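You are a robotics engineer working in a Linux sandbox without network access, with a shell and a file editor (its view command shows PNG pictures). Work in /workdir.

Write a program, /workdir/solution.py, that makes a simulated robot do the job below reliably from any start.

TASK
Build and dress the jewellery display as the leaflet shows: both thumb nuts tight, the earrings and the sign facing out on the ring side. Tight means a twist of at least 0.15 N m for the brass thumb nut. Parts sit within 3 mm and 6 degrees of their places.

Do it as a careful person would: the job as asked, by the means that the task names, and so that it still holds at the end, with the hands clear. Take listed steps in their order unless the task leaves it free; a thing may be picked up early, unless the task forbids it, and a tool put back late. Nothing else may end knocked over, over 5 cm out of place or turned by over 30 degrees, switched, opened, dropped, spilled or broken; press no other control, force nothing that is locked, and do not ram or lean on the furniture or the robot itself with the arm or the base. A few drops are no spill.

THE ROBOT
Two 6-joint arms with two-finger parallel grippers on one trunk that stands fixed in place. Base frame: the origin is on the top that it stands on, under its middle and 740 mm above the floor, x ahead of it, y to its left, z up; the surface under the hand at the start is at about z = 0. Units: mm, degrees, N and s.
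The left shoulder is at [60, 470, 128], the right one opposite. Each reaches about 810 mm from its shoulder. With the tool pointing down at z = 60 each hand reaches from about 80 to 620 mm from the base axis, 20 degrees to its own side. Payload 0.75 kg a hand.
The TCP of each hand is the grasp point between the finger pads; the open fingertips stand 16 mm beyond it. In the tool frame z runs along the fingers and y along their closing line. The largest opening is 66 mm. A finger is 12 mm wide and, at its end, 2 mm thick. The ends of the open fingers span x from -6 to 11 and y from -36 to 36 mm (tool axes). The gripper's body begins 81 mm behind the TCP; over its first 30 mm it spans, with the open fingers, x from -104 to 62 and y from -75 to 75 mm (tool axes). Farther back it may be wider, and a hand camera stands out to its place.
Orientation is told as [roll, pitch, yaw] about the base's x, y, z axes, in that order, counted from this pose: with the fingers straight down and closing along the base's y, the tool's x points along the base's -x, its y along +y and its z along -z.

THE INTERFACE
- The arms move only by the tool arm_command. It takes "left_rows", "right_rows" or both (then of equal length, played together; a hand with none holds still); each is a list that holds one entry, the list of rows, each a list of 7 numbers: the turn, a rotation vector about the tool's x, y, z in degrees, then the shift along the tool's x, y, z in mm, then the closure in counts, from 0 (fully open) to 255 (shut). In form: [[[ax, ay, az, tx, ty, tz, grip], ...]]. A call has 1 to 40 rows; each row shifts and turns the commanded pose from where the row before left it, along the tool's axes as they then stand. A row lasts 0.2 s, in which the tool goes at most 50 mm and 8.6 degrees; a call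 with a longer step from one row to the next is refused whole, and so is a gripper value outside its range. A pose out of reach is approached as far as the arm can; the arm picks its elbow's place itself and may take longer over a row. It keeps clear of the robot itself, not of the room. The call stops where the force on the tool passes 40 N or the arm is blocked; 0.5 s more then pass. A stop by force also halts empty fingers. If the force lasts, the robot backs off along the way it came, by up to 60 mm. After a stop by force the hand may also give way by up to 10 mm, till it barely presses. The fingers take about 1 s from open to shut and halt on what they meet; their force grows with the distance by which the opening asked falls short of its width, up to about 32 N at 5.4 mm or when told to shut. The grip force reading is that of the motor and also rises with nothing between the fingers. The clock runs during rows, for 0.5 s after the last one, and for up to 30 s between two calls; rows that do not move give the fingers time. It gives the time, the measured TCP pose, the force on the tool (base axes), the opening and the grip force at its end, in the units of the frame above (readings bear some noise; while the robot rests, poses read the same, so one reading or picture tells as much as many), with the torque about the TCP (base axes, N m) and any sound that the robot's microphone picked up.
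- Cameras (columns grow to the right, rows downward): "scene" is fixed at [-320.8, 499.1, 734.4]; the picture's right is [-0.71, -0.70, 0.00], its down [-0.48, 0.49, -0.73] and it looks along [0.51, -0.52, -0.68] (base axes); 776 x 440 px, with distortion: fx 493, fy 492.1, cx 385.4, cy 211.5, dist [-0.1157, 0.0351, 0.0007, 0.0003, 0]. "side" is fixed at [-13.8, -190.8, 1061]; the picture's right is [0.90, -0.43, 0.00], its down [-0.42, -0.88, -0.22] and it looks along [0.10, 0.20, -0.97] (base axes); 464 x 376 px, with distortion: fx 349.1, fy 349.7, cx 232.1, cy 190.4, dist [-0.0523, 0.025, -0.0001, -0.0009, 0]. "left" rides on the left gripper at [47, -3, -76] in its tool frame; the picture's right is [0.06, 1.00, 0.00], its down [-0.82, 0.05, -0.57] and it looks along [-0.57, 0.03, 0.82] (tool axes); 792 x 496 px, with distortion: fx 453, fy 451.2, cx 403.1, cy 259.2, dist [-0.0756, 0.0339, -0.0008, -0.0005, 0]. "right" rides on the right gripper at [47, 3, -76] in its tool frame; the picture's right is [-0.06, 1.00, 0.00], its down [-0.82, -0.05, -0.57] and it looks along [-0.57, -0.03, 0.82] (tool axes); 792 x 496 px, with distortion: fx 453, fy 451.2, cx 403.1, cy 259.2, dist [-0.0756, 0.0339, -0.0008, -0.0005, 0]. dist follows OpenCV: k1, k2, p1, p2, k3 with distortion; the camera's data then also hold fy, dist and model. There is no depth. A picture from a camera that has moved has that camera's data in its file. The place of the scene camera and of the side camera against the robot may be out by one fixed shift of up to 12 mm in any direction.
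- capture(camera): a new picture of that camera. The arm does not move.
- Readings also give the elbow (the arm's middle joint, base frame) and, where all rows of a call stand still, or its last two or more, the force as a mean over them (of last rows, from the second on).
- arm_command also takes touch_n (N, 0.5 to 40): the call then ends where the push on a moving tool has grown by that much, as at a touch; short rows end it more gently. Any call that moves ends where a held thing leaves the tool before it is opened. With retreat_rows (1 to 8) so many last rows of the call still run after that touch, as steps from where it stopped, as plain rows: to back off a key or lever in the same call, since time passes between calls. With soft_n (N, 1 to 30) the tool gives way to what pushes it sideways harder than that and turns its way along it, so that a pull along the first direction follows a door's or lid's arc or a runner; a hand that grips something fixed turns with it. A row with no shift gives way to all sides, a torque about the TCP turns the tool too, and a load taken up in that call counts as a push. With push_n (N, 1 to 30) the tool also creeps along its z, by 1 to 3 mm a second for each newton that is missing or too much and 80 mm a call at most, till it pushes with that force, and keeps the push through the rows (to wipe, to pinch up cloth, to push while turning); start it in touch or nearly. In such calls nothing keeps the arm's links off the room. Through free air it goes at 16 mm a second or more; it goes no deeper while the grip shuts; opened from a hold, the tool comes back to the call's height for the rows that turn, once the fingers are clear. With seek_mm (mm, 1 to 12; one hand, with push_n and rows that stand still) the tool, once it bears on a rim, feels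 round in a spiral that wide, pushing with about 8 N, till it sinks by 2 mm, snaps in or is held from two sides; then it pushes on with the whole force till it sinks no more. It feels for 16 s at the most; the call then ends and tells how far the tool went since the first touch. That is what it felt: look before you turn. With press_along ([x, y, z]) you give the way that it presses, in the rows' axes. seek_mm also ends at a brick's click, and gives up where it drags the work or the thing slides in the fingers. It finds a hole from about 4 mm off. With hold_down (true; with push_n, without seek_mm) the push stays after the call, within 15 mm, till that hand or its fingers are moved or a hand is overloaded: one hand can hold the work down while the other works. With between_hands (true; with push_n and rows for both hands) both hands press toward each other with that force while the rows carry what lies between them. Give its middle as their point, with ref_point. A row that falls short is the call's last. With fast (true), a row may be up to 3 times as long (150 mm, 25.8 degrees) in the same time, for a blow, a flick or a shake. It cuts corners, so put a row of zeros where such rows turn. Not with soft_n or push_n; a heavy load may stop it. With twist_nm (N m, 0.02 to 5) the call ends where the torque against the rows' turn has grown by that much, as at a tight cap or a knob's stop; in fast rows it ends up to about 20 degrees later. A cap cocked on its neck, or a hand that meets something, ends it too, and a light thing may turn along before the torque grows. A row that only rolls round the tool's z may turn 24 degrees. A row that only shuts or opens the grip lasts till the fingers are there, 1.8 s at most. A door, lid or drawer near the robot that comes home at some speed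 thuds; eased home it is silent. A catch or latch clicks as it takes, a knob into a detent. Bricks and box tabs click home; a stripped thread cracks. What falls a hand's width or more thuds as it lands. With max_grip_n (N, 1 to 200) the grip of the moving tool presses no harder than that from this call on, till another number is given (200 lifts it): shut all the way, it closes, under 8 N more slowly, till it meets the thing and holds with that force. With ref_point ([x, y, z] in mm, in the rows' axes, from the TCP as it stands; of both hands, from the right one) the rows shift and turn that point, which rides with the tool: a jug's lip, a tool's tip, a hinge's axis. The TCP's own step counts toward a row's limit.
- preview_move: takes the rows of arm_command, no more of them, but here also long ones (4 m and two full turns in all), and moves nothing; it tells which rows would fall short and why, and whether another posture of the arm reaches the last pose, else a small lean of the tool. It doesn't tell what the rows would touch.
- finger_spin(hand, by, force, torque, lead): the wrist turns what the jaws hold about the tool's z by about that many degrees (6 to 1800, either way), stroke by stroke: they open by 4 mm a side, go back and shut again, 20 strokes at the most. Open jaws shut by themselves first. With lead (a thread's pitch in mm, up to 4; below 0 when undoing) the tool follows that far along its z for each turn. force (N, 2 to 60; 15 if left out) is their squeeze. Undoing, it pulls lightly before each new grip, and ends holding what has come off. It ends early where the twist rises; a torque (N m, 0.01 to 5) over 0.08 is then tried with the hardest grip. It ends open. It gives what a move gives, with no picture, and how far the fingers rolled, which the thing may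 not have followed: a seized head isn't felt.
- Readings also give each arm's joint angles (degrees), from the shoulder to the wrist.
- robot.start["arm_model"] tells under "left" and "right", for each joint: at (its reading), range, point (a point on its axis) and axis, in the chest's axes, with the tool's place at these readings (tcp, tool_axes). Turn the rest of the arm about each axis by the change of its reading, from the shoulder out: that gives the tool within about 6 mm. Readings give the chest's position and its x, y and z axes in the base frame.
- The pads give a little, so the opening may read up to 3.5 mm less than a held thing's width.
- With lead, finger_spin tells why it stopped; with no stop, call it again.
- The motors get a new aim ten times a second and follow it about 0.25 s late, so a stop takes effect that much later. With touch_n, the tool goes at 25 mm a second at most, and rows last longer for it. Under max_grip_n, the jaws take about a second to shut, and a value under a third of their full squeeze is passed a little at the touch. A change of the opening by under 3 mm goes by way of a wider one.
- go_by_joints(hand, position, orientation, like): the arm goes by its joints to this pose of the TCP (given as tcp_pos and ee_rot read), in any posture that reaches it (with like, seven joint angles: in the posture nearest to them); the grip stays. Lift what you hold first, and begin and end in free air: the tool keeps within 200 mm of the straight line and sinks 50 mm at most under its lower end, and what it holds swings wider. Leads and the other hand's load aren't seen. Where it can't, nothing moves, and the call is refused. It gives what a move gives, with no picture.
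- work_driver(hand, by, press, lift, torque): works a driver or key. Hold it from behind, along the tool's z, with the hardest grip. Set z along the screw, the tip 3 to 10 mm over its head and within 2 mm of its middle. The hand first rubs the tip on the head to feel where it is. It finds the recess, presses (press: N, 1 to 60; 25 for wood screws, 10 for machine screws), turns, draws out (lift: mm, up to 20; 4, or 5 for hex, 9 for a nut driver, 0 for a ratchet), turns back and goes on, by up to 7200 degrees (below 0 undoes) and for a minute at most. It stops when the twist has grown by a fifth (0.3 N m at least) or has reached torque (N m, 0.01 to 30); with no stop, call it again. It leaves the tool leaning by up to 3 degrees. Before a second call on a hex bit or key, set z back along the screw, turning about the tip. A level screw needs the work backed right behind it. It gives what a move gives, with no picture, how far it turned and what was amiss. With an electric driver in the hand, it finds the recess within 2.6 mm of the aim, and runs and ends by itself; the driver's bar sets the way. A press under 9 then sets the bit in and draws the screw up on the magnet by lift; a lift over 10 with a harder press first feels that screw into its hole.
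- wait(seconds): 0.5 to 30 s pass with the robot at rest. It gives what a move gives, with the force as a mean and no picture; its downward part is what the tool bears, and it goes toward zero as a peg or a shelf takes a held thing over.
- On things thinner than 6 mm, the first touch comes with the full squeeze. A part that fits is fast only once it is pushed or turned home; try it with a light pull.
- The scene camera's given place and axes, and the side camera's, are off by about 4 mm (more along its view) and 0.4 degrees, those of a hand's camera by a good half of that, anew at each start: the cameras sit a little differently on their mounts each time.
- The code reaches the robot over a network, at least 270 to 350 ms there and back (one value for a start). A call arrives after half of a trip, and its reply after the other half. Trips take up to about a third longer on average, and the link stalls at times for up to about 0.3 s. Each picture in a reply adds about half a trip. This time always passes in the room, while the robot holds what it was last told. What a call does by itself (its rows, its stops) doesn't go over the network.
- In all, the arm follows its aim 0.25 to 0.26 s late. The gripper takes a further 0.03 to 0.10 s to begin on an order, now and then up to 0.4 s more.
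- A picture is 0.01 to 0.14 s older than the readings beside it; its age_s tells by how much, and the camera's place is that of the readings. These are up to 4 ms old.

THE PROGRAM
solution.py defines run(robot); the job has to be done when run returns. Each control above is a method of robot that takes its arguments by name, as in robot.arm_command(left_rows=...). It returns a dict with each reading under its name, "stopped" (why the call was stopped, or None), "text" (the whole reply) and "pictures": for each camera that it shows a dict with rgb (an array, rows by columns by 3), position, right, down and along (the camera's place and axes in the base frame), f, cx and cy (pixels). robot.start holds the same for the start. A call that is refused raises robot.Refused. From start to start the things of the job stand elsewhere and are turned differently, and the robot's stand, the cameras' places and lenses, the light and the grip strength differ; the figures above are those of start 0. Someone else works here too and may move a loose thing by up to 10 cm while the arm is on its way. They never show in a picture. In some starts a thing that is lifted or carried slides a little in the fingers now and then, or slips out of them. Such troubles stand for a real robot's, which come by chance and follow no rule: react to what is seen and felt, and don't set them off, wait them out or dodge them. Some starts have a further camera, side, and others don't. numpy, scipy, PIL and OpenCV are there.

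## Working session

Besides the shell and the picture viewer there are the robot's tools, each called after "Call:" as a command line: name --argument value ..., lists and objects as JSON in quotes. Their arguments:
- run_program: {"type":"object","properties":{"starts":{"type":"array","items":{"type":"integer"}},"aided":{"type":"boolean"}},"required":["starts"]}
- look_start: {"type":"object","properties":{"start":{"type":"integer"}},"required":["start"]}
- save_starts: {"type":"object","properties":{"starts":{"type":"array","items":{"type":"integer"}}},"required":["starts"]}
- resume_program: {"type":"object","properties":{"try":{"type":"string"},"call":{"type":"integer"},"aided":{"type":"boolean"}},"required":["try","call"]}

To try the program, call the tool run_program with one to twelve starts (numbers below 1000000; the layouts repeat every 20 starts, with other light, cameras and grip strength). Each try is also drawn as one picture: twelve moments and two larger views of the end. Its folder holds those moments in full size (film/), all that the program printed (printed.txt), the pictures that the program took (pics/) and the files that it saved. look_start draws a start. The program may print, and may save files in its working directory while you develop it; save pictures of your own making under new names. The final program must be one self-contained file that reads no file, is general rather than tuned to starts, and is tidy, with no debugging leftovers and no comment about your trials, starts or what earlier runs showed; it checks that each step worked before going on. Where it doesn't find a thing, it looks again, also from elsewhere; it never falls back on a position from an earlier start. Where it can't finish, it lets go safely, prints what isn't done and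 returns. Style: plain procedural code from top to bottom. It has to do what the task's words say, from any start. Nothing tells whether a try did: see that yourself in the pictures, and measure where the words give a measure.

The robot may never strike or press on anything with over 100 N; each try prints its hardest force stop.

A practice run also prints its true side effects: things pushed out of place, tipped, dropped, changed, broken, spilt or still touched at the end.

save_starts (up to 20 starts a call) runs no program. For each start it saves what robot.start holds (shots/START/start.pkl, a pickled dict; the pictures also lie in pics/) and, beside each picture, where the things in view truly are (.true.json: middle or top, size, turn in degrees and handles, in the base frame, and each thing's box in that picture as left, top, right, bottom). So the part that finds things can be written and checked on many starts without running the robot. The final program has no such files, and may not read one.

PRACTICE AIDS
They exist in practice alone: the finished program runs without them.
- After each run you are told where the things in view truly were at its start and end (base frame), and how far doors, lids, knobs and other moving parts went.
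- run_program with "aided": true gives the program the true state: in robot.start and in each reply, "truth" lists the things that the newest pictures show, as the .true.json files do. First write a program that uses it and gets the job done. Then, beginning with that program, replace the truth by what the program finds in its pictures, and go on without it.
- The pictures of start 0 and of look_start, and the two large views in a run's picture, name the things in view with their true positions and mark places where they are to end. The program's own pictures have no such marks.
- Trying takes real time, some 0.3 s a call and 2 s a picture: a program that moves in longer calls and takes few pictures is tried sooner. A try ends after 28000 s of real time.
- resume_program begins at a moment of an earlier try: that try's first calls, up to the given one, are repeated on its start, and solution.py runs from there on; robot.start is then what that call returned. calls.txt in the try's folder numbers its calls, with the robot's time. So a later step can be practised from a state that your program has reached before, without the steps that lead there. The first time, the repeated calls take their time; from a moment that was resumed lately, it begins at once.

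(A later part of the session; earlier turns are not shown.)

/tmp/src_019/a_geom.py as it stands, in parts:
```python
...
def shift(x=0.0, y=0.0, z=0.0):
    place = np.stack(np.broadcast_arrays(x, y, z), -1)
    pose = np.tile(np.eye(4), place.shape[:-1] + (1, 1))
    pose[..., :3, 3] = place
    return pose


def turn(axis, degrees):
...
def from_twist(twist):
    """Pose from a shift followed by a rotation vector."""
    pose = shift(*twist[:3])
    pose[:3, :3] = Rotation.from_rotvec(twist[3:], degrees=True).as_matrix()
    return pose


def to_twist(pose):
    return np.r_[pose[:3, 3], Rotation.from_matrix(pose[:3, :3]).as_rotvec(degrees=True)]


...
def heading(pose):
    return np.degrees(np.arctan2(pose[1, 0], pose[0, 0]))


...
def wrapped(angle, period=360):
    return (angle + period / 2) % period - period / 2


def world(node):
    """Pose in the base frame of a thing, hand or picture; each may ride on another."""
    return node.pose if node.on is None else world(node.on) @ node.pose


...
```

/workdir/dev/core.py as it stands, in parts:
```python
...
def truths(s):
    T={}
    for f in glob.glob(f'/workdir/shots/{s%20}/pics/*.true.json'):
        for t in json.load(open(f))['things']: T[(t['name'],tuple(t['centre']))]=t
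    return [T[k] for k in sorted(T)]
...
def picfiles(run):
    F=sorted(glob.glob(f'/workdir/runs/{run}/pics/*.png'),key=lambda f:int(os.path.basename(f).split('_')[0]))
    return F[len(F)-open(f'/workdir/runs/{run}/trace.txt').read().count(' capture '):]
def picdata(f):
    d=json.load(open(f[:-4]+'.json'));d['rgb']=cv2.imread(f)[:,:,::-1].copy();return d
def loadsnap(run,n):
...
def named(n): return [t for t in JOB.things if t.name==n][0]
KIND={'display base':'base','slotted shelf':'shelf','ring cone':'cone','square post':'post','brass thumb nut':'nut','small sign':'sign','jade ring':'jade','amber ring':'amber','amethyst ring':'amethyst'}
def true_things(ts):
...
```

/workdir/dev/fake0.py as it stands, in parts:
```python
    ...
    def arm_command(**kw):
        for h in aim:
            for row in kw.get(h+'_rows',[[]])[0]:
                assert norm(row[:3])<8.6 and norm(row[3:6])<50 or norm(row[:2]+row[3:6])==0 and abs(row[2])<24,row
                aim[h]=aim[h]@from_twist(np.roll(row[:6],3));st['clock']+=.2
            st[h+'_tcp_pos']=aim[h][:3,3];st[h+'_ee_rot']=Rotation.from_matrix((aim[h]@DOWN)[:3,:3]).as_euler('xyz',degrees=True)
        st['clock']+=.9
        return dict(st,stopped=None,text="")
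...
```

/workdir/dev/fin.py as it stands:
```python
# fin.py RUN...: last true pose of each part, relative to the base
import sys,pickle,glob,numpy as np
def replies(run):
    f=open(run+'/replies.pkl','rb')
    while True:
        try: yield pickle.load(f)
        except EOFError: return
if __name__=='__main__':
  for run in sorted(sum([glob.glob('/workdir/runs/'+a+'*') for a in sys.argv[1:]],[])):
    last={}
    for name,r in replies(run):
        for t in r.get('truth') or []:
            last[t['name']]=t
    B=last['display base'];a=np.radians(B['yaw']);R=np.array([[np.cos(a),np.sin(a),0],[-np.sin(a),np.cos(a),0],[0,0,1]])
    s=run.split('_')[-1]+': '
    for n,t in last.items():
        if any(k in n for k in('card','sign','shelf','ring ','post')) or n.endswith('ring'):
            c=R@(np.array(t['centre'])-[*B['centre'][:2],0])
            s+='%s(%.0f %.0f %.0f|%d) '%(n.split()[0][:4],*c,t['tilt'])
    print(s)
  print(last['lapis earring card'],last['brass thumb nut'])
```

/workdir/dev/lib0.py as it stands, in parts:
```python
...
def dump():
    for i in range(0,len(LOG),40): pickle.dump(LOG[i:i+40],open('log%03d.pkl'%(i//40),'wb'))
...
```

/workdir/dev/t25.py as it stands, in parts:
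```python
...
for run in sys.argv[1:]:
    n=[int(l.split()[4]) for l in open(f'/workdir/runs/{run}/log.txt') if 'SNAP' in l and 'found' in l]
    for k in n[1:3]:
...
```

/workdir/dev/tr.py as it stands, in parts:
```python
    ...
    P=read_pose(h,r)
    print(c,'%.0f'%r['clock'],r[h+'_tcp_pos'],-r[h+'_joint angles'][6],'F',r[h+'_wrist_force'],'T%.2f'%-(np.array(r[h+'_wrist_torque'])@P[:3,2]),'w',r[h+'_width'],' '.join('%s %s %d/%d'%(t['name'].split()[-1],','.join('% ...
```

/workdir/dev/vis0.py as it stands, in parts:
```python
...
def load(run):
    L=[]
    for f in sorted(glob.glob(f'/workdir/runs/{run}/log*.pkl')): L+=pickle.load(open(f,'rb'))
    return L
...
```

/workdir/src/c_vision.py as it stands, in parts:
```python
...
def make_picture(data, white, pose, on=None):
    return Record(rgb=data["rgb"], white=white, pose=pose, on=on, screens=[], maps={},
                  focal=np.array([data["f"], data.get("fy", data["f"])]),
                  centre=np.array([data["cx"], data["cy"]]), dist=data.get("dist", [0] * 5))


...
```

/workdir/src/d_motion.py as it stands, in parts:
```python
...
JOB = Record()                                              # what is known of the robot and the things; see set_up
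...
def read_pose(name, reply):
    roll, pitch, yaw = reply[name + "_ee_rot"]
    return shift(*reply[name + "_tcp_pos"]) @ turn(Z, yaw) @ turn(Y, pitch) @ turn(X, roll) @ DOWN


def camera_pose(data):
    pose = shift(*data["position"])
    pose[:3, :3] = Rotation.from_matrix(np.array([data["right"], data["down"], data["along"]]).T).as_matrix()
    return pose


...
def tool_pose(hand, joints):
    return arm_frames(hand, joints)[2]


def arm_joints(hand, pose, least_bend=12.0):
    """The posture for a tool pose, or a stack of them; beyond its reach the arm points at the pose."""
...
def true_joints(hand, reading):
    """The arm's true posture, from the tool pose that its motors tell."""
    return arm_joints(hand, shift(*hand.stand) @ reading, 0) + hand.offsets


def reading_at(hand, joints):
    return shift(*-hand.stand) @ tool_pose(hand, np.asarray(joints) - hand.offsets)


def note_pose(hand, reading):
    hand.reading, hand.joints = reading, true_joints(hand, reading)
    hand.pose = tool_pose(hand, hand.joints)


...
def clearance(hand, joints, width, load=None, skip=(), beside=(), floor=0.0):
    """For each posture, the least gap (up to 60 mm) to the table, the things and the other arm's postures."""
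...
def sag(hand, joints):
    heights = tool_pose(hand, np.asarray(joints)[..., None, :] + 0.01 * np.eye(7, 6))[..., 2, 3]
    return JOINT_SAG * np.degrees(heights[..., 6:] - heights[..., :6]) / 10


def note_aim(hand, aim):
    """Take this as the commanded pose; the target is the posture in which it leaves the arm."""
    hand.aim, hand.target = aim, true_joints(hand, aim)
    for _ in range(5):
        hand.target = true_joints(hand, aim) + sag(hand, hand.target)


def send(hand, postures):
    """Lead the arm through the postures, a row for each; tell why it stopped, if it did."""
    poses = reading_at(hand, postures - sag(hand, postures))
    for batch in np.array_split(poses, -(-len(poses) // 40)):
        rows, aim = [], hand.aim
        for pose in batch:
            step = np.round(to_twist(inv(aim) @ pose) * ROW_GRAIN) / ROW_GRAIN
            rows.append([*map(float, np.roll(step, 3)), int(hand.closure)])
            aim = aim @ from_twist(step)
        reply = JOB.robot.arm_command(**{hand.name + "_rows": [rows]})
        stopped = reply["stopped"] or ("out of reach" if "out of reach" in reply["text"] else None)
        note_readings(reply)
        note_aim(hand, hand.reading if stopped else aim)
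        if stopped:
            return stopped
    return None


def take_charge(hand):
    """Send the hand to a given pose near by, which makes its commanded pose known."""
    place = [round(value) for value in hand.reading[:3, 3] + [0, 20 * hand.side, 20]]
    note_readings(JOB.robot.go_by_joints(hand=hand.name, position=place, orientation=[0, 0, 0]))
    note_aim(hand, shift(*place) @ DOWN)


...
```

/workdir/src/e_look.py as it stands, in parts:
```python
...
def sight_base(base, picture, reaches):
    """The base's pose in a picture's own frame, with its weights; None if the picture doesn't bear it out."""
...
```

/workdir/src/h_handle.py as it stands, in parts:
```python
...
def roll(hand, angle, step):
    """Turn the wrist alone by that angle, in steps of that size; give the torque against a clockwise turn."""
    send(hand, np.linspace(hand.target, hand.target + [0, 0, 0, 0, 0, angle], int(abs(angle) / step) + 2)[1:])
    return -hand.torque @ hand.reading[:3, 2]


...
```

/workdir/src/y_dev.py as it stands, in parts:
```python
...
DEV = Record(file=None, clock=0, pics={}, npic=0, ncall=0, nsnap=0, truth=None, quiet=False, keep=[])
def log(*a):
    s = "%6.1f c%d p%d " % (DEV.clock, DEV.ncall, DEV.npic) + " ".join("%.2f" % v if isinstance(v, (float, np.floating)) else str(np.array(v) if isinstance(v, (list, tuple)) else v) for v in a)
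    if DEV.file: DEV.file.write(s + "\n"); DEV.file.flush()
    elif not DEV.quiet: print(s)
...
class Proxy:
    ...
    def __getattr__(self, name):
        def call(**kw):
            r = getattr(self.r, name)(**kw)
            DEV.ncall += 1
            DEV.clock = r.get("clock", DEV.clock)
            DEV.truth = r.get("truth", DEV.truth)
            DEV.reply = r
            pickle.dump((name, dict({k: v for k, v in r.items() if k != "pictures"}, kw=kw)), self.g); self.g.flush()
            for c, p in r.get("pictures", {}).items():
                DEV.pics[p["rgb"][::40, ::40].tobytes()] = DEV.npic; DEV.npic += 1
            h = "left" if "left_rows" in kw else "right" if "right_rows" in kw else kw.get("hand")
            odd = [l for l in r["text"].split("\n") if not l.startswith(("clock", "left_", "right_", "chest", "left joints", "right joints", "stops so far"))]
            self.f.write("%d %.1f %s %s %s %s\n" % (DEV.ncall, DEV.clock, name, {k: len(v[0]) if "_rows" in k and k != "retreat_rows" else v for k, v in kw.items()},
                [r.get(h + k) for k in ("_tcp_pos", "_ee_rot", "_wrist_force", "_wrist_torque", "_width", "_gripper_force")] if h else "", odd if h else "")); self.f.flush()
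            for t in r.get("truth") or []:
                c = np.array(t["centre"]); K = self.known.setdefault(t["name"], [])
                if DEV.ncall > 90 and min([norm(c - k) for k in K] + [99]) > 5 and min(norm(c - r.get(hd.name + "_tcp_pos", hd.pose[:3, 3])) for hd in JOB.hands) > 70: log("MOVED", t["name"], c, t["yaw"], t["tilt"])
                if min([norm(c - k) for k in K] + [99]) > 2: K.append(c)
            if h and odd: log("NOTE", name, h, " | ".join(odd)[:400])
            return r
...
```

```bash
cd /workdir/dev; cat > t40.py <<'E'
from core import *
from fin import replies
import re
for run in sorted(sum([glob.glob('/workdir/runs/'+a+'*') for a in sys.argv[1:]],[])):
    L=open(run+'/log.txt').read()
    adj=np.array(re.findall(r'adjust \[(.*?)\]',L,re.S)[-1].split(),float)
    R=[r for n,r in replies(run) if n=='arm_command']
    out=run[-5:]
    for name,side,k in(('left',1,3),('right',-1,18)):
        h=Record(shoulder=np.array([60,470*side,128.]))
        rr=[r for r in R if name+'_rows' in r['kw']][::2]
        P=np.array([read_pose(name,r) for r in rr]);Q=np.array([r[name+'_joint angles'] for r in rr])[:,[0,1,3,4,5,6]]
        Q0=arm_joints(h,P,0)
        sg=np.sign([np.corrcoef(Q[:,i],Q0[:,i])[0,1] for i in range(6)])
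        def f(v):
            T=shift(*-v[:3])@tool_pose(h,Q*sg+v[3:9])
            D=inv(P)@T
            return np.concatenate([D[:,:3,3].ravel(),5*np.degrees(Rotation.from_matrix(D[:,:3,:3]).as_rotvec()).ravel()])
        r=least_squares(f,np.r_[0,0,0,np.median(Q0-Q*sg,0)])
        out+=' | %s fit %s rms %.2f cal %s minel %.1f'%(name[0],r.x[:3].round(1),np.sqrt(np.mean(r.fun**2)),adj[k+6:k+9].round(1),(Q*sg+r.x[3:9])[:,2].min())
    print(out)
E
python t40.py 025 024
```

```text
t1000 | l fit [ 0.   0.  -0.1] rms 0.25 cal [ 1.3  3.  -1. ] minel 31.3 | r fit [0.  0.1 0. ] rms 0.27 cal [-6.1  2.9 -1.8] minel 31.3
t1001 | l fit [ 0.   0.2 -0.1] rms 0.28 cal [ 2.9 -0.   0.6] minel 31.6 | r fit [-0.1  0.  -0. ] rms 0.28 cal [ 3.   4.3 -1. ] minel 37.5
t1002 | l fit [ 0.1 -0.1 -0. ] rms 0.28 cal [-4.5  3.9  0.5] minel 33.9 | r fit [-0. -0.  0.] rms 0.25 cal [-1.   4.6  1.5] minel 35.3
t1003 | l fit [-0.  -0.  -0.1] rms 0.27 cal [-9.5 -1.4  0.8] minel 21.7 | r fit [-0.  -0.1 -0. ] rms 0.27 cal [-10.3   1.2  -0.1] minel 37.6
t1004 | l fit [-0.1 -0.1 -0.1] rms 0.28 cal [-1.   1.   0.3] minel 30.7 | r fit [ 0.  -0.1 -0.1] rms 0.29 cal [-2.9  1.5 -0.7] minel 26.4
t1005 | l fit [0. 0. 0.] rms 0.27 cal [-1.  -4.1  3. ] minel 28.8 | r fit [-0.  -0.1  0.1] rms 0.27 cal [-15.7  -4.5   0.4] minel 37.1
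t1006 | l fit [ 0. -0.  0.] rms 0.27 cal [ 0.2 -1.9  0.8] minel 34.2 | r fit [ 0.   0.  -0.1] rms 0.28 cal [-3.6  4.6 -1.9] minel 30.9
t1007 | l fit [0.  0.  0.1] rms 0.26 cal [-3.3 -1.7 -0.7] minel 29.5 | r fit [ 0.   0.  -0.1] rms 0.28 cal [ 0.7 -0.3  1. ] minel 27.4
t1008 | l fit [ 0.  -0.  -0.1] rms 0.28 cal [-0.2 -2.5 -3.4] minel 28.3 | r fit [ 0.1  0.1 -0.1] rms 0.27 cal [ 6.1  1.3 -0.5] minel 34.6
t1009 | l fit [ 0.1 -0.1 -0.1] rms 0.29 cal [ 2.2 -6.4 -0.5] minel 30.5 | r fit [ 0.   0.  -0.2] rms 0.29 cal [ 7.7 -2.3  4. ] minel 26.6
t1010 | l fit [ 0.   0.  -0.2] rms 0.27 cal [ 5.4 -3.9 -0.5] minel 35.6 | r fit [0.  0.1 0. ] rms 0.28 cal [4.1 4.  1.8] minel 35.9
art45 | l fit [ 0.1 -0.  -0.1] rms 0.26 cal [ 1.9 -1.3  1.9] minel 36.0 | r fit [-0.  0. -0.] rms 0.29 cal [-4.3 -1.1 -0.3] minel 25.3
t1010 | l fit [ 0.  -0.  -0.2] rms 0.28 cal [ 1.7 -1.7 -0.7] minel 34.5 | r fit [ 0.1 -0.  -0.1] rms 0.28 cal [2.1 5.9 2.8] minel 37.8
t1011 | l fit [ 0.  -0.  -0.1] rms 0.25 cal [-8.7  7.1 -0.5] minel 14.4 | r fit [ 0.  -0.  -0.1] rms 0.26 cal [-0.4  6.1  0.7] minel 36.2
t1012 | l fit [ 0.  -0.  -0.1] rms 0.29 cal [ 3.   0.4 -0.4] minel 27.8 | r fit [0. 0. 0.] rms 0.27 cal [0.  6.1 1.8] minel 35.6
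t1013 | l fit [-0.   0.  -0.1] rms 0.27 cal [-9.  -6.3 -0.5] minel 27.3 | r fit [ 0.1 -0.1  0. ] rms 0.26 cal [-1.6 -2.8  1.5] minel 25.1
t1014 | l fit [-0.  -0.1 -0.1] rms 0.26 cal [10.  -3.3  0.2] minel 40.6 | r fit [ 0.   0.1 -0.1] rms 0.28 cal [8.  0.  1.1] minel 35.4
t1015 | l fit [ 0.1  0.  -0. ] rms 0.28 cal [-10.6  -3.   -1.7] minel 31.9 | r fit [ 0.1  0.  -0.1] rms 0.29 cal [-5.7 -0.6 -1. ] minel 28.4
t1016 | l fit [ 0.1 -0.   0. ] rms 0.27 cal [10.1  0.4 -0.9] minel 28.9 | r fit [-0.1 -0.  -0.1] rms 0.27 cal [4.4 3.3 0.1] minel 37.1
t1017 | l fit [ 0.  -0.  -0.1] rms 0.28 cal [1.2 3.2 1.9] minel 33.9 | r fit [-0.1  0.   0. ] rms 0.27 cal [-4.4  4.5 -0.6] minel 28.2
t1018 | l fit [ 0.  -0.1 -0.2] rms 0.28 cal [ 4.4 -1.2  1.1] minel 38.6 | r fit [ 0.1  0.  -0.1] rms 0.28 cal [-0.3 -3.6  0.6] minel 18.0
t1019 | l fit [-0.1 -0.  -0. ] rms 0.27 cal [ 3.9 -3.  -1.3] minel 35.1 | r fit [-0.   0.  -0.1] rms 0.27 cal [ 0.8 -0.6  0.2] minel 35.3
t1030 | l fit [-0.1 -0.1  0.1] rms 0.28 cal [ 0.6 -4.7  0.5] minel 37.2 | r fit [ 0.1 -0.  -0. ] rms 0.28 cal [8.7 1.  2.4] minel 37.4
t1050 | l fit [ 0.1 -0.  -0.1] rms 0.27 cal [-0.8 -2.9  1.6] minel 24.1 | r fit [-0.   0.  -0.1] rms 0.28 cal [6.1 5.  1.5] minel 37.1
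```

```bash
cd /workdir/dev; cat > t41.py <<'E'
from core import *
from fin import replies
import re
for run in sorted(sum([glob.glob('/workdir/runs/'+a+'*') for a in sys.argv[1:]],[])):
    L=open(run+'/log.txt').read()
    adj=np.array(re.findall(r'adjust \[(.*?)\]',L,re.S)[-1].split(),float)
    B=[t for t in truths(int(run.split('start')[1])) if t['name']=='display base'][0]
    print(run[-5:],'base err',(adj[:2]-B['centre'][:2]).round(1),'l',adj[9:12].round(1),'r',adj[24:27].round(1),'q0',adj[3].round(1),adj[18].round(1),'yaw',wrapped(adj[2]-B['yaw']).round(1))
E
python t41.py 025 024; python - <<'E'
from core import *
from fin import replies
R=list(replies('/workdir/runs/025_start1011'))
for i in (125,129): print(R[i][1]['text'][:1200]); print(R[i][1]['kw'] if i==129 else '')
print(R[0][1]['arm_model']['left'])
E
```

```text
t1000 base err [-2.7 -1. ] l [ 1.3  3.  -1. ] r [-6.1  2.9 -1.8] q0 1.2 0.2 yaw -0.4
t1001 base err [-0.3  3.6] l [ 2.9 -0.   0.6] r [ 3.   4.3 -1. ] q0 -0.9 0.5 yaw -0.3
t1002 base err [-2.9  4.9] l [-4.5  3.9  0.5] r [-1.   4.6  1.5] q0 1.0 -1.2 yaw -0.1
t1003 base err [-5.  -0.8] l [-9.5 -1.4  0.8] r [-10.3   1.2  -0.1] q0 -0.9 0.7 yaw -0.2
t1004 base err [ 2.1 -0.7] l [-1.   1.   0.3] r [-2.9  1.5 -0.7] q0 0.7 0.4 yaw -0.0
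t1005 base err [-8.3 -5.1] l [-1.  -4.1  3. ] r [-15.7  -4.5   0.4] q0 -0.1 -0.1 yaw -0.2
t1006 base err [-0.3  1.2] l [ 0.2 -1.9  0.8] r [-3.6  4.6 -1.9] q0 0.3 0.1 yaw 0.1
t1007 base err [-2.   1.2] l [-3.3 -1.7 -0.7] r [ 0.7 -0.3  1. ] q0 0.1 -0.8 yaw 0.4
t1008 base err [5.6 0.2] l [-0.2 -2.5 -3.4] r [ 6.1  1.3 -0.5] q0 -0.0 -1.0 yaw -0.3
t1009 base err [ 4.4 -5. ] l [ 2.2 -6.4 -0.5] r [ 7.7 -2.3  4. ] q0 -0.0 0.0 yaw 0.2
t1010 base err [ 6.  -6.1] l [ 5.4 -3.9 -0.5] r [4.1 4.  1.8] q0 -0.4 0.8 yaw -0.7
art45 base err [-1.2 -0. ] l [ 1.9 -1.3  1.9] r [-4.3 -1.1 -0.3] q0 0.4 0.3 yaw 0.2
t1010 base err [ 2.3 -3.5] l [ 1.7 -1.7 -0.7] r [2.1 5.9 2.8] q0 -0.4 1.0 yaw -0.7
t1011 base err [2.7 0.4] l [-8.7  7.1 -0.5] r [-0.4  6.1  0.7] q0 0.7 0.5 yaw -0.4
t1012 base err [0.1 2.7] l [ 3.   0.4 -0.4] r [0.  6.1 1.8] q0 -0.1 0.5 yaw 0.3
t1013 base err [-3.7 -4.3] l [-9.  -6.3 -0.5] r [-1.6 -2.8  1.5] q0 -0.5 -0.3 yaw 0.2
t1014 base err [1.2 0.8] l [10.  -3.3  0.2] r [8.  0.  1.1] q0 -1.0 -0.8 yaw 0.5
t1015 base err [-4.2  0.5] l [-10.6  -3.   -1.7] r [-5.7 -0.6 -1. ] q0 -1.0 -1.0 yaw -0.1
t1016 base err [0.7 1.9] l [10.1  0.4 -0.9] r [4.4 3.3 0.1] q0 -0.7 0.3 yaw -0.4
t1017 base err [-1.2  0.3] l [1.2 3.2 1.9] r [-4.4  4.5 -0.6] q0 1.5 -0.1 yaw -0.4
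t1018 base err [-0.6 -0.9] l [ 4.4 -1.2  1.1] r [-0.3 -3.6  0.6] q0 -0.9 -0.9 yaw 0.1
t1019 base err [2.2 0.5] l [ 3.9 -3.  -1.3] r [ 0.8 -0.6  0.2] q0 -0.9 0.3 yaw 0.3
t1030 base err [ 4.5 -3.8] l [ 0.6 -4.7  0.5] r [8.7 1.  2.4] q0 -0.0 1.6 yaw -0.1
t1050 base err [ 3.4 -2.5] l [-0.8 -2.9  1.6] r [6.1 5.  1.5] q0 0.0 1.3 yaw -0.1
clock: 341.8
left_tcp_pos: [457.7, -24.1, 65.0]
left_ee_rot: [3.4, -12.4, -60.8]
left_wrist_force: [6.0, -5.6, -3.0]
left_mean force: [-1.96, 3.37, -1.17]
left_wrist_torque: [0.08, 0.1, -0.14]
left_width: 14.7
left_gripper_force: 32.7
left_joint angles: [51.6, 62.9, 0.0, 17.8, -1.4, 86.5, -8.9]
left_elbow: [241.4, 237.8, 213.6]
right_tcp_pos: [352.8, -439.8, 341.2]
right_ee_rot: [4.0, -9.9, 0.7]
right_wrist_force: [2.1, 0.3, 0.6]
right_mean force: [2.18, 0.49, 1.04]
right_wrist_torque: [0.0, 0.0, 0.01]
right_width: 65.9
right_gripper_force: 0.1
right_joint angles: [3.5, -15.4, 0.0, 85.0, 3.6, 100.3, 3.4]
right_elbow: [37.8, -472.2, 433.1]
left joints allow a turn about the tool's z of: [160.0, -180.0]
chest position: [-0.0, 0.1, 127.9]
chest axes: [[1.0, 0.0, 0.0], [0.0, 1.0, 0.0], [0.0, 0.0, 1.0]]

clock: 350.0
left_tcp_pos: [461.8, -28.9, 90.8]
left_ee_rot: [4.3, -15.6, -61.4]
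left_wrist_force: [-4.4, 3.6, -0.4]
left_wrist_torque: [-0.06, 0.02, 0.08]
left_width: 14.7
left_gripper_force: 33.2
left_joint angles: [51.7, 62.4, 0.0, 14.4, -1.6, 87.2, -9.3]
left_elbow: [241.3, 240.9, 214.4]
left hand out of reach, approached as far as the arm can: row 1 (row 1: the arm is stretched; short by 8.0 mm and 1.0 degrees)
right_tcp_pos: [498.6, -184.3, 140.2]
right_ee_rot: [32.8, -29.4, 73.3]
right_wrist_force: [-11.1, -3.6, -0.4]
right_wrist_torque: [-0.15, 0.1, 0.02]
right_width: 65.9
right_gripper_force: 0.0
right_joint angles: [18.7, 43.0, 0.0, 50.9, 41.1, 98.8, -61.5]
right_elbow: [293.1, -386.9, 307.3]
left joints allow a turn about the tool's z of: [160.0, -180.0]
chest position: [-0.0, 0.1, 127.9]
chest axes: [[1.0, 0.0, 0.0], [0.0, 1.0, 0.0], [0.0, 0.0, 1.0]]
{'left_rows': [[[-1.11, -1.68, 0.65, -8.5, 10.9, -7.9, 255], [-0.39, -0.55, 0.21, -2.6, 3.8, -2.6, 255], [0.0, 0.0, -0.0, -0.0, -0.0, 0.0, 255], [0.47, 0.76, -0.09, 2.9, -4.4, 8.5, 255], [0.47, 0.76, -0.1, 2.9, -4.3, 8.6, 255], [0.46, 0.77, -0.11, 3.0, -4.2, 8.5, 255], [0.45, 0.77, -0.11, 3.0, -4.2, 8.5, 255], [-0.0, 0.0, 0.0, 0.0, 0.0, 0.0, 255]]]}
{'at': [53.42, 25.68, 0.0, 51.31, 0.01, 104.29, 53.04], 'range': [[-175.0, 175.0], [-104.0, 70.0], [0.0, 0.0], [2.0, 178.0], [-175.0, 175.0], [-105.0, 126.0], [-175.0, 175.0]], 'point': [[60.0, 470.0, -48.0], [60.0, 470.0, 0.0], [60.0, 470.0, 0.0], [169.4, 322.5, 244.6], [285.6, 166.0, 289.6], [343.6, 87.8, 312.1], [342.2, 89.7, 207.4]], 'axis': [[0.0, 0.0, -1.0], [0.803, 0.5959, 0.0], [0.0, 0.0, 0.0], [0.803, 0.5959, 0.0], [-0.5806, 0.7824, -0.2251], [0.803, 0.5959, -0.0001], [0.0135, -0.0179, 0.9998]], 'slides': [False, False, False, False, False, False, False], 'tcp': [341.0, 91.4, 112.5], 'tool_axes': [[-0.9999, 0.0058, 0.0128], [0.006, 0.9998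, 0.0178], [-0.0127, 0.0179, -0.9998]]}
```

```bash
cd /workdir/dev; nproc; cat > t42.py <<'E'
from core import *
from fin import replies
from multiprocessing import Pool
DEV.quiet=True
def sights(run):
    loadsnap(run,1);base=JOB.base;S=[]
    for f in picfiles(run)[:34]:
        d=picdata(f);hand=JOB.hands['right' in os.path.basename(f)]
        reading=camera_pose(d)@inv(hand.read_mount)
        note_pose(hand,reading_at(hand,true_joints(hand,reading)-np.median(hand.skews,0)))
        for jaw in hand.jaws: jaw.pose=shift(y=jaw.side*33)
        p=make_picture(d,hand.white,hand.mount,hand);p.hand,p.reading=hand,reading;p.screens=hand.body
        s=sight_base(base,p,(12,6,3))
        if s: S.append(dict(k=hand.side,reading=s.reading,pose=s.pose,weight=s.weight,cal=int(os.path.basename(f).split('_')[0])))
    H={h.side:dict(fm=h.finger_mount,mw=h.mount_weight,skew=np.median(h.skews,0),skews=np.array(h.skews)) for h in JOB.hands}
    return run,S,H,base.pose
if __name__=='__main__':
    runs=sorted(os.path.basename(r) for a in sys.argv[1:] for r in glob.glob('/workdir/runs/'+a+'*'))
    pickle.dump(Pool(4).map(sights,runs),open('/workdir/dev/sights.pkl','wb'))
E
time python t42.py 025 024
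cat > t43.py <<'E'
from core import *
D=pickle.load(open('sights.pkl','rb'))
for run,S,H,bp in D:
    B=[t for t in truths(int(run.split('start')[1])) if t['name']=='display base'][0]
    out=run[-5:]+' n%d'%len(S)
    for model in 'ABC':
        def misfit(v):
            pose=shift(*v[:2])@turn(Z,v[2]);T=[]
            for side,a in zip((1,-1),np.split(v[3:],2)):
                off,st,mo,s2=np.split(a,[6,9,15]);h=Record(shoulder=np.array([60,470*side,128.]));own=[s for s in S if s['k']==side]
                T+=[off/[1.5,.6,.6,4,4,4],st/[9,9,2],s2/[9,9,2],H[side]['mw']@mo]
                Rd=np.array([s['reading'] for s in own])
                a_,b_={'A':(st,0*st),'B':(0*st,st),'C':(st,s2)}[model]
                tools=shift(*b_)@tool_pose(h,arm_joints(h,shift(*a_)@Rd,0)-H[side]['skew']+off)
                T+=[s['weight']@to_twist(inv(c@s['pose'])@pose) for s,c in zip(own,tools@H[side]['fm']@from_twist(mo))]
            return np.concatenate(T)
        g=np.r_[bp[:2,3],heading(bp),np.zeros(36)]
        r=least_squares(misfit,g,method='lm',xtol=1e-5)
        r=least_squares(misfit,r.x,loss='cauchy',f_scale=3,max_nfev=10)
        out+=' | %s %.0f err %s l%s r%s'%(model,2*r.cost,(r.x[:2]-B['centre'][:2]).round(0),r.x[9:12].round(0),r.x[27:30].round(0))
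    print(out,'skew',H[1]['skew'].round(1),H[1]['skews'].std(0).round(2),flush=True)
E
time python t43.py | sed -E 's/ +/ /g; s/\[ /[/g; s/\. / /g; s/\.\]/]/g'
```

```text
2
t1000 n24 | A 99 err [0 -0] l[2 3 -1] r[-1 3 -1] | B 107 err [-0 -4] l[3 0 -1] r[-3 -0 -1] | C 99 err [1 -2] l[2 3 -1] r[0 1 -0] skew [0 0.1 -0.1 -0.1 0.1 0.1] [0.04 0.1 0.2 0.06 0.12 0.11]
t1001 n25 | A 68 err [1 1] l[8 0 1] r[2 3 -2] | B 77 err [-4 2] l[-0 -1 1] r[0 1 -2] | C 67 err [1 2] l[8 -0 0] r[2 3 -1] skew [-0 0 -0.1 -0 0 -0.1] [0.05 0.15 0.27 0.12 0.12 0.18]
t1002 n24 | A 136 err [-1 3] l[-6 1 1] r[6 1 2] | B 139 err [-1 0] l[-1 -0 1] r[1 0 2] | C 131 err [2 5] l[-2 8 0] r[9 -1 1] skew [0.1 -0.1 0.1 -0 -0 0.2] [0.06 0.08 0.1 0.04 0.14 0.11]
t1003 n23 | A 127 err [-4 -1] l[-10 -2 0] r[-9 1 -1] | B 140 err [5 -1] l[-0 -1 -0] r[0 1 -1] | C 124 err [-2 -2] l[-10 -1 -0] r[-5 -5 -1] skew [-0.1 -0 0.1 -0 0 -0 ] [0.06 0.08 0.14 0.08 0.07 0.11]
t1004 n22 | A 40 err [1 -1] l[-0 2 0] r[-4 1 0] | B 41 err [3 -3] l[2 0 0] r[-2 -0 -0] | C 40 err [0 -2] l[-1 1 0] r[-4 2 0] skew [-0 0.1 -0.1 -0.1 0 -0.1] [0.05 0.12 0.24 0.04 0.14 0.09]
t1005 n21 | A 169 err [-8 -4] l[-1 -3 2] r[-16 -3 -0] | B 184 err [0 3] l[2 0 2] r[-2 -0 -1] | C 168 err [-8 -5] l[-0 -2 1] r[-17 -6 -0] skew [-0 -0.1 0.1 0.1 -0 0 ] [0.04 0.06 0.11 0.03 0.07 0.07]
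t1006 n19 | A 111 err [-0 1] l[1 -1 1] r[0 2 -1] | B 109 err [-1 0] l[1 -2 1] r[-1 2 -1] | C 108 err [1 2] l[1 5 0] r[3 -3 -0] skew [-0 -0.1 0.1 0 0 -0.1] [0.05 0.08 0.15 0.1 0.1 0.12]
t1007 n23 | A 78 err [-4 2] l[-3 2 -1] r[-1 1 2] | B 79 err [-2 2] l[-2 0 -1] r[2 -0 2] | C 77 err [-4 3] l[-2 1 -0] r[-1 1 2] skew [-0 -0.1 0.1 0.1 0 -0 ] [0.04 0.05 0.09 0.11 0.08 0.12]
t1008 n24 | A 247 err [1 -3] l[1 -3 -3] r[3 -2 1] | B 248 err [-1 0] l[-2 -0 -3] r[2 0 1] | C 246 err [1 -2] l[1 -2 -1] r[3 -3 1] skew [-0 -0 0 -0.1 0 0 ] [0.03 0.06 0.12 0.06 0.09 0.06]
t1009 n21 | A 85 err [4 -4] l[3 -5 -0] r[9 -2 5] | B 93 err [-2 -2] l[-1 -1 -0] r[1 1 4] | C 83 err [5 -4] l[3 -7 -0] r[9 -1 2] skew [-0.1 -0.1 0.1 0 0.1 -0 ] [0.04 0.09 0.16 0.11 0.1 0.14]
t1010 n20 | A 123 err [6 -6] l[6 -4 1] r[6 3 1] | B 157 err [1 -6] l[1 -4 1] r[-1 4 2] | C 123 err [6 -6] l[6 -3 0] r[6 3 1] skew [0.1 -0.1 0.1 0 -0 0.1] [0.03 0.06 0.13 0.06 0.1 0.07]
art45 n25 | A 61 err [-2 0] l[1 -1 2] r[-5 -2 -1] | B 62 err [-0 2] l[2 0 2] r[-2 -0 -1] | C 58 err [-4 -1] l[-1 3 1] r[-6 -5 -1] skew [-0 0.1 -0.2 -0 0.1 -0.1] [0.04 0.06 0.11 0.07 0.06 0.13]
t1010 n21 | A 148 err [5 -5] l[3 -4 1] r[5 4 2] | B 195 err [1 -6] l[1 -4 1] r[-1 4 2] | C 147 err [5 -6] l[3 -6 0] r[5 4 1] skew [0.1 -0.1 0.1 0.1 -0 0.2] [0.04 0.08 0.16 0.05 0.15 0.08]
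t1011 n24 | A 167 err [4 0] l[-8 7 -1] r[2 5 1] | B 233 err [6 -9] l[0 1 -1] r[-0 -1 2] | C 166 err [4 -1] l[-8 8 -0] r[3 4 1] skew [0 -0.1 0.1 0 0.1 -0 ] [0.05 0.06 0.14 0.13 0.09 0.15]
t1012 n20 | A 155 err [-4 2] l[2 2 0] r[-4 5 3] | B 158 err [-3 0] l[1 -2 0] r[-1 2 3] | C 153 err [-3 3] l[2 4 -0] r[-3 4 1] skew [0 -0.1 0 0 -0 -0 ] [0.04 0.04 0.06 0.05 0.05 0.06]
t1013 n22 | A 179 err [-5 -6] l[-8 -7 -0] r[-2 -6 2] | B 182 err [-0 -1] l[-2 -1 -0] r[2 1 3] | C 177 err [-4 -7] l[-6 -4 0] r[-2 -10 1] skew [-0.1 -0 -0 0 0 -0.1] [0.04 0.08 0.15 0.06 0.09 0.09]
t1014 n19 | A 139 err [-1 0] l[9 -3 0] r[6 -0 1] | B 153 err [-9 4] l[-2 -1 1] r[2 1 1] | C 136 err [-1 2] l[10 -1 0] r[7 -2 0] skew [0 0 -0.1 -0 0 -0 ] [0.05 0.06 0.08 0.04 0.05 0.06]
t1015 n22 | A 131 err [-5 -0] l[-8 -2 -2] r[-6 -1 -0] | B 147 err [3 3] l[-4 -0 -2] r[4 0 0] | C 128 err [-2 2] l[-7 -0 -2] r[-2 -5 -1] skew [-0.1 0.1 -0.1 0 0.1 -0.1] [0.06 0.2 0.36 0.09 0.2 0.16]
t1016 n23 | A 174 err [1 1] l[10 -0 -1] r[5 3 -1] | B 187 err [-6 2] l[0 -1 -0] r[-0 1 -1] | C 174 err [1 2] l[10 0 0] r[5 2 -1] skew [-0.1 -0.1 0 0.1 -0 -0 ] [0.03 0.1 0.17 0.08 0.12 0.1 ]
t1017 n20 | A 122 err [-3 -0] l[1 4 3] r[-5 3 -0] | B 124 err [-1 -4] l[3 1 3] r[-3 -1 -0] | C 121 err [-2 -3] l[2 3 1] r[-3 1 -0] skew [-0 0.1 -0.1 -0 0.1 -0 ] [0.04 0.08 0.16 0.11 0.1 0.14]
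t1018 n24 | A 75 err [0 -1] l[4 -1 1] r[0 -3 1] | B 83 err [-2 5] l[-2 1 1] r[2 -1 1] | C 75 err [1 1] l[5 -1 0] r[1 -3 1] skew [-0 -0 0 -0 -0 -0] [0.03 0.14 0.24 0.03 0.12 0.09]
t1019 n22 | A 76 err [2 1] l[2 -4 -2] r[1 -1 0] | B 79 err [0 3] l[-0 -1 -1] r[0 1 0] | C 75 err [2 0] l[3 -3 -1] r[2 -3 0] skew [-0.1 -0 0 0 0 -0 ] [0.03 0.04 0.08 0.06 0.06 0.06]
t1030 n22 | A 82 err [4 -3] l[1 -3 2] r[9 1 2] | B 155 err [-1 -6] l[1 -2 2] r[-1 2 3] | C 80 err [4 -5] l[1 -5 1] r[9 2 1] skew [-0.1 0 -0 -0 0 -0 ] [0.04 0.07 0.11 0.11 0.06 0.13]
t1050 n21 | A 114 err [4 -3] l[1 -2 2] r[7 4 1] | B 155 err [0 -7] l[1 -4 2] r[-1 4 2] | C 113 err [4 -3] l[1 -0 1] r[7 4 1] skew [0 0.1 -0.1 -0.1 0 0.1] [0.04 0.04 0.09 0.07 0.06 0.08]
real	0m24.919s
user	0m46.092s
sys	0m1.228s

real	0m55.381s
user	0m55.019s
sys	0m0.074s
```

```bash
cd /workdir/dev; cat > t44.py <<'E'
from core import *
from fin import replies
DEV.quiet=True
for run in sorted(os.path.basename(r) for a in sys.argv[1:] for r in glob.glob('/workdir/runs/'+a+'*')):
    try: R=list(replies('/workdir/runs/'+run));loadsnap(run,1)
    except Exception: continue
    for i,(n,r) in enumerate(R):
        if n=='arm_command' and (r['stopped'] or 'out of reach' in r['text']):
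            h=JOB.hands['right_rows' in r['kw']];note_pose(h,read_pose(h.name,r))
            A=[h.reading,reading_at(h,h.joints-sag(h,h.joints))];k=0
            print(run,i,str(r['stopped'])[:60])
            for n2,r2 in R[i+1:]:
                if n2=='go_by_joints' or k>1: break
                if n2=='arm_command' and h.name+'_rows' in r2['kw']:
                    rows=r2['kw'][h.name+'_rows'][0]
                    for row in rows: A=[a@from_twist(np.roll(row[:6],3)) for a in A]
                    note_pose(h,read_pose(h.name,r2));s='   rows %d'%len(rows);k+=1
                    for a in A: note_aim(h,a);s+=' | %s'%(h.joints-h.target).round(1)
                    print(s)
E
python t44.py 025 024 023 022 021 020 | head -70
```

```text
022_start28 144 stopped in row 7 (right hand): the held thing left the tool;
   rows 1 | [ 0.1 -1.1 -0.3  0.4 -0.3 -0.1] | [ 0.1 -0.   0.3  0.3 -0.2 -0.1]
   rows 17 | [-1.5 -0.9  0.8  1.8 -0.9 -1.6] | [ 0.4 -0.1  0.5 -0.2 -0.5 -0.4]
022_start29 92 None
   rows 15 | [ 0.2  0.  -0.4  0.5 -0.7  0.5] | [ 0.4  1.2 -0.4 -0.1 -0.4  0.8]
   rows 8 | [ 0.1 -1.4 -0.3  0.6 -0.5  0.3] | [ 0.3 -0.2 -0.3  0.1 -0.2  0.5]
023_start28 142 stopped in row 1 (right hand): the held thing left the tool;
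   rows 1 | [-0.  -1.1 -0.3  0.2 -0.3 -0. ] | [-0.   0.   0.2  0.2 -0.3 -0. ]
   rows 18 | [-0.5  0.   0.7  0.9 -0.2 -0.7] | [ 1.5  0.8  0.3 -1.1  0.3  0.5]
023_start28 240 None
   rows 17 | [ 3.2  0.2 -0.2 -2.2 -0.3  1.7] | [ 1.4  0.6 -0.2 -0.6 -0.1  0.5]
   rows 1 | [ 3.2  0.2 -0.1 -2.2 -0.3  1.7] | [ 1.4  0.6 -0.2 -0.6 -0.1  0.5]
024_start1000 246 stopped in row 1 (left hand): the force on the tool passed i
   rows 1 | [-0.  -0.3 -0.3  0.4  0.2 -0.1] | [-0.   0.1 -0.1  0.4  0.1 -0.1]
   rows 15 | [-0.1  0.1 -0.1 -0.4  0.1  0.1] | [-0.5  0.2  0.   0.2  0.  -0.2]
024_start1010 535 stopped in row 21 (left hand): the held thing left the tool;
   rows 1 | [ 0.  -1.8 -0.6  0.   0.1 -0.1] | [ 0.  -0.4 -0.   0.   0.2 -0.1]
   rows 7 | [ 0.  -0.3 -0.7 -0.1  0.5 -0.1] | [ 0.   1.3 -0.5 -0.1  0.8 -0.1]
025_start1011 129 None
   rows 22 | [ 0.1 -0.  -0.4 -0.9 -0.6  0.8] | [-0.3  0.9 -0.4  0.7 -0.1 -0.7]
   rows 8 | [ 0.5 -0.6 -0.6 -1.  -0.5  1.4] | [ 0.2  0.2 -0.6  0.8 -0.1 -0.2]
025_start1011 208 None
   rows 18 | [ 0.3 -0.5  1.2 -0.5 -0.2  0.4] | [-0.1  0.4  1.1  1.2  0.3 -1.1]
   rows 8 | [ 0.8 -1.3 -0.3 -0.6  0.2  1.1] | [ 0.5 -0.5 -0.3  1.1  0.7 -0.5]
025_start1011 285 None
   rows 18 | [ 0.1  0.  -0.4 -1.  -0.3  0.9] | [-0.3  0.9 -0.4  0.6  0.1 -0.6]
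   rows 8 | [ 0.8 -0.7 -0.4 -1.3 -0.4  1.9] | [ 0.5  0.2 -0.5  0.4  0.   0.3]
025_start1011 359 None
   rows 18 | [ 0.2 -1.3 -0.  -0.7 -0.3  0.1] | [-0.1 -0.4 -0.1  1.   0.2 -1.4]
   rows 8 | [ 0.6 -1.3 -0.1 -0.8 -0.4  1.1] | [ 0.4 -0.4 -0.1  0.9 -0.  -0.4]
```

```bash
cd /workdir/dev; cat > t45.py <<'E'
from core import *
from fin import replies
DEV.quiet=True
run='025_start1011'
R=list(replies('/workdir/runs/'+run))
for i in range(200,211):
    print(i,R[i][0],[(t['centre'],t['tilt']) for t in R[i][1].get('truth') or [] if t['name']=='square post' and t['centre'][1]>0])
loadsnap(run,24);h=JOB.hands[0]
print([(t.name,world(t)[:3,3].round()) for t in JOB.things if t.kind=='post'])
post=[t for t in JOB.things if t.kind=='post' and t.pose[1,3]>0][0]
print(h.joints,h.target)
for a in (h.aim,reading_at(h,h.joints-sag(h,h.joints))):
  for row in R[209][1]['kw']['left_rows'][0]:
    a=a@from_twist(np.roll(row[:6],3));note_aim(h,a)
    print(h.target.round(1),tool_pose(h,h.target)[:3,3].round(),clearance(h,h.target,h.width,h.held,skip=[t for t in JOB.things if t is not post],floor=-100).round())
  print()
E
python t45.py | head -34
```

```text
200 capture [([427.0, 181.0, 60.0], 0)]
201 arm_command [([427.0, 181.0, 60.0], 0)]
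202 arm_command [([427.0, 181.0, 60.0], 0)]
203 arm_command [([427.0, 181.0, 60.0], 0)]
204 arm_command [([427.0, 181.0, 60.0], 0)]
205 arm_command [([427.0, 181.0, 60.0], 0)]
206 capture [([427.0, 181.0, 60.0], 0)]
207 capture [([427.0, 181.0, 60.0], 0)]
208 arm_command [([427.0, 181.0, 60.0], 0)]
209 arm_command [([408.0, 246.0, 10.0], 90)]
210 arm_command [([408.0, 246.0, 10.0], 90)]
[('post 2', array([ 431., -196.,   -0.])), ('post 3', array([431., 182.,  -0.]))]
[-51.12  53.32  32.7   -2.39  73.56   8.12] [-51.12  54.79  33.35  -2.38  73.66   8.12]
[-49.9  52.9  36.1  -2.8  73.2  12.1] [463. -23.  77.] [60.]
[-47.5  49.1  41.6  -3.5  72.2  20. ] [473.   2.  85.] [60.]
[-43.9  43.5  49.9  -4.7  70.8  32. ] [484.  40.  96.] [60.]
[-40.3  37.8  58.2  -5.8  69.3  43.9] [490.  81. 105.] [54.]
[-36.7  32.1  66.5  -6.9  67.9  55.8] [490. 122. 113.] [39.]
[-33.1  26.4  74.8  -8.1  66.5  67.8] [485. 163. 118.] [25.]
[-29.4  20.8  83.1  -9.2  65.   79.7] [475. 203. 122.] [27.]
[-25.8  15.1  91.3 -10.4  63.6  91.6] [459. 241. 123.] [43.]
[-23.4  11.3  96.9 -11.1  62.6  99.6] [446. 266. 123.] [60.]
[-22.2   9.4  99.6 -11.5  62.2 103.6] [438. 277. 122.] [60.]
[-21.1   8.9 101.6 -12.   62.2 105.2] [432. 287. 115.] [60.]
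[-18.7   7.9 105.5 -13.1  62.2 108.6] [419. 306. 103.] [60.]
[-15.2   6.4 111.4 -14.7  62.2 113.7] [396. 332.  85.] [60.]
[-11.7   4.9 117.3 -16.3  62.2 118.7] [370. 355.  69.] [60.]
[ -9.4   3.9 121.2 -17.4  62.2 122.1] [352. 368.  59.] [60.]
[ -8.2   3.4 123.2 -17.9  62.3 123.8] [342. 374.  55.] [60.]
[ -8.2   3.4 123.2 -17.9  62.3 123.8] [342. 374.  55.] [60.]
[ -8.2   3.4 123.2 -17.9  62.3 123.8] [342. 374.  55.] [60.]

[-49.9  51.4  35.6  -2.8  73.   12.1] [465. -25.  97.] [60.]
[-47.5  47.5  41.3  -3.7  72.   20.1] [475.  -0. 105.] [60.]
```

```bash
cd /workdir/dev; python - <<'E'
from fin import replies
R=list(replies('/workdir/runs/025_start1011'))
rows=R[209][1]['kw']['left_rows'][0]
open('/workdir/dev/rows209.txt','w').write(repr(rows))
open('/workdir/solution.py','w').write('''rows=%r
def show(r): print(r['clock'],r['left_tcp_pos'],r['left_ee_rot'],r['left_joint angles'],[(t['centre'],t['tilt']) for t in r.get('truth') or [] if t['name']=='square post' and t['centre'][1]>0])
def run(robot):
    show(robot.start)
    show(robot.arm_command(left_rows=[rows[:4]]))
    for _ in range(2): show(robot.arm_command(left_rows=[[[0,0,0,0,0,0,255]]]))
    show(robot.arm_command(left_rows=[rows[4:7]]))
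    for _ in range(2): show(robot.arm_command(left_rows=[[[0,0,0,0,0,0,255]]]))
    show(robot.arm_command(left_rows=[rows[7:]]))
'''%rows)
E
sed -n '207,210p' ../runs/025_start1011/calls.txt | cut -c1-150
```

```text
207 528.5 s capture
208 530.0 s arm_command
209 534.5 s arm_command
210 542.8 s arm_command
```

Call:
resume_program --try "025_start1011" --call 208 --aided true

```text
start 1011: the program ran to its end; ended at 541 s after 7 calls; force stops 0; side effects: show cone is still touched; picture: runs/026_start1011/film.png
truly, at the start (base frame, mm): display base middle [406.0, -1.0, 13.0], turned 107.0 degrees; square post middle [427.0, 181.0, 60.0], turned -73.0 degrees; square post middle [429.0, -197.0, 60.0], turned -129.0 degrees; slotted shelf middle [222.0, -44.0, 8.0], turned 103.0 degrees; ring cone middle [332.0, 376.0, 27.0], turned 29.0 degrees; jade ring middle [307.0, 455.0, 5.0], turned -138.0 degrees; ring cone middle [209.0, 124.0, 27.0], turned -140.0 degrees; amber ring middle [262.0, 132.0, 5.0], turned 12.0 degrees; ring cone middle [141.0, 107.0, 27.0], turned -73.0 degrees; amethyst ring middle [480.0, 201.0, 5.0], turned -146.0 degrees; turquoise earring card middle [194.0, -346.0, 41.0], turned -86.0 degrees; carnelian earring card middle [258.0, -256.0, 41.0], turned -86.0 degrees; lapis earring card middle [188.0, -261.0, 41.0], turned -86.0 degrees; small sign middle [263.0, -341.0, 31.0], turned -86.0 degrees; brass thumb nut middle [376.0, 297.0, 8.0], turned 101.0 degrees; brass thumb nut middle [360.0, -269.0, 8.0], turned -60.0 degrees
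truly, at the end (base frame, mm): display base middle [406.0, -1.0, 13.0], turned 107.0 degrees; square post middle [427.0, 181.0, 60.0], turned -73.0 degrees; square post middle [429.0, -197.0, 60.0], turned -129.0 degrees; slotted shelf middle [222.0, -44.0, 8.0], turned 103.0 degrees; ring cone middle [339.0, 373.0, 52.0], turned 31.0 degrees; jade ring middle [307.0, 455.0, 5.0], turned -138.0 degrees; ring cone middle [209.0, 124.0, 27.0], turned -140.0 degrees; amber ring middle [262.0, 132.0, 5.0], turned 12.0 degrees; ring cone middle [467.0, -87.0, 46.0], turned -81.0 degrees; amethyst ring middle [480.0, 201.0, 5.0], turned -146.0 degrees; turquoise earring card middle [194.0, -346.0, 41.0], turned -86.0 degrees; carnelian earring card middle [258.0, -256.0, 41.0], turned -86.0 degrees; lapis earring card middle [188.0, -261.0, 41.0], turned -86.0 degrees; small sign middle [263.0, -341.0, 31.0], turned -86.0 degrees; brass thumb nut middle [376.0, 297.0, 8.0], turned 101.0 degrees; brass thumb nut middle [360.0, -269.0, 8.0], turned -60.0 degrees
530.0 [463.6, -32.4, 85.5] [4.1, -16.3, -61.6] [51.6, 62.9, 0.0, 14.6, -1.3, 85.8, -9.5] [([427.0, 181.0, 60.0], 0)]
531.6 [498.0, 83.7, 108.3] [7.6, -10.1, -85.2] [40.9, 40.8, 0.0, 51.8, 1.6, 74.9, -43.9] [([427.0, 181.0, 60.0], 0)]
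532.8 [493.4, 86.7, 111.4] [7.2, -9.8, -85.5] [40.9, 39.6, 0.0, 53.1, 1.8, 75.3, -44.3] [([427.0, 181.0, 60.0], 0)]
534.0 [493.8, 86.3, 112.4] [7.3, -10.0, -85.6] [40.9, 39.7, 0.0, 52.9, 1.8, 75.3, -44.4] [([427.0, 181.0, 60.0], 0)]
535.4 [478.4, 208.3, 123.8] [7.2, -6.6, -108.7] [30.0, 22.6, 0.0, 79.2, 5.3, 69.9, -79.8] [([427.0, 181.0, 60.0], 0)]
536.6 [477.3, 209.0, 122.9] [7.1, -6.6, -108.9] [30.0, 22.5, 0.0, 79.6, 5.3, 69.7, -80.0] [([427.0, 181.0, 60.0], 0)]
537.7 [477.2, 209.1, 123.0] [7.1, -6.6, -108.9] [30.0, 22.5, 0.0, 79.6, 5.3, 69.7, -80.0] [([427.0, 181.0, 60.0], 0)]
540.9 [336.6, 375.1, 56.7] [-3.8, -16.8, -125.6] [9.9, 4.4, 0.0, 121.4, 14.6, 65.9, -123.7] [([427.0, 181.0, 60.0], 0)]
```

```bash
cd /workdir; python - <<'E'
s=open('solution.py').read().split('def run')[0]
open('solution.py','w').write(s+'''def run(robot):
    show(robot.arm_command(left_rows=[rows[:8]]))
    for _ in range(2): show(robot.arm_command(left_rows=[[[0,0,0,0,0,0,255]]]))
''')
E
ls runs/026_start1011 runs/026_start1011/film
```

```text
runs/026_start1011:
calls.txt
film
film.png
printed.txt
solution.py

runs/026_start1011/film:
00_0s.png
01_30s.png
02_50s.png
03_86s.png
04_117s.png
05_141s.png
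06_179s.png
07_248s.png
08_308s.png
09_387s.png
10_454s.png
11_541s.png
```

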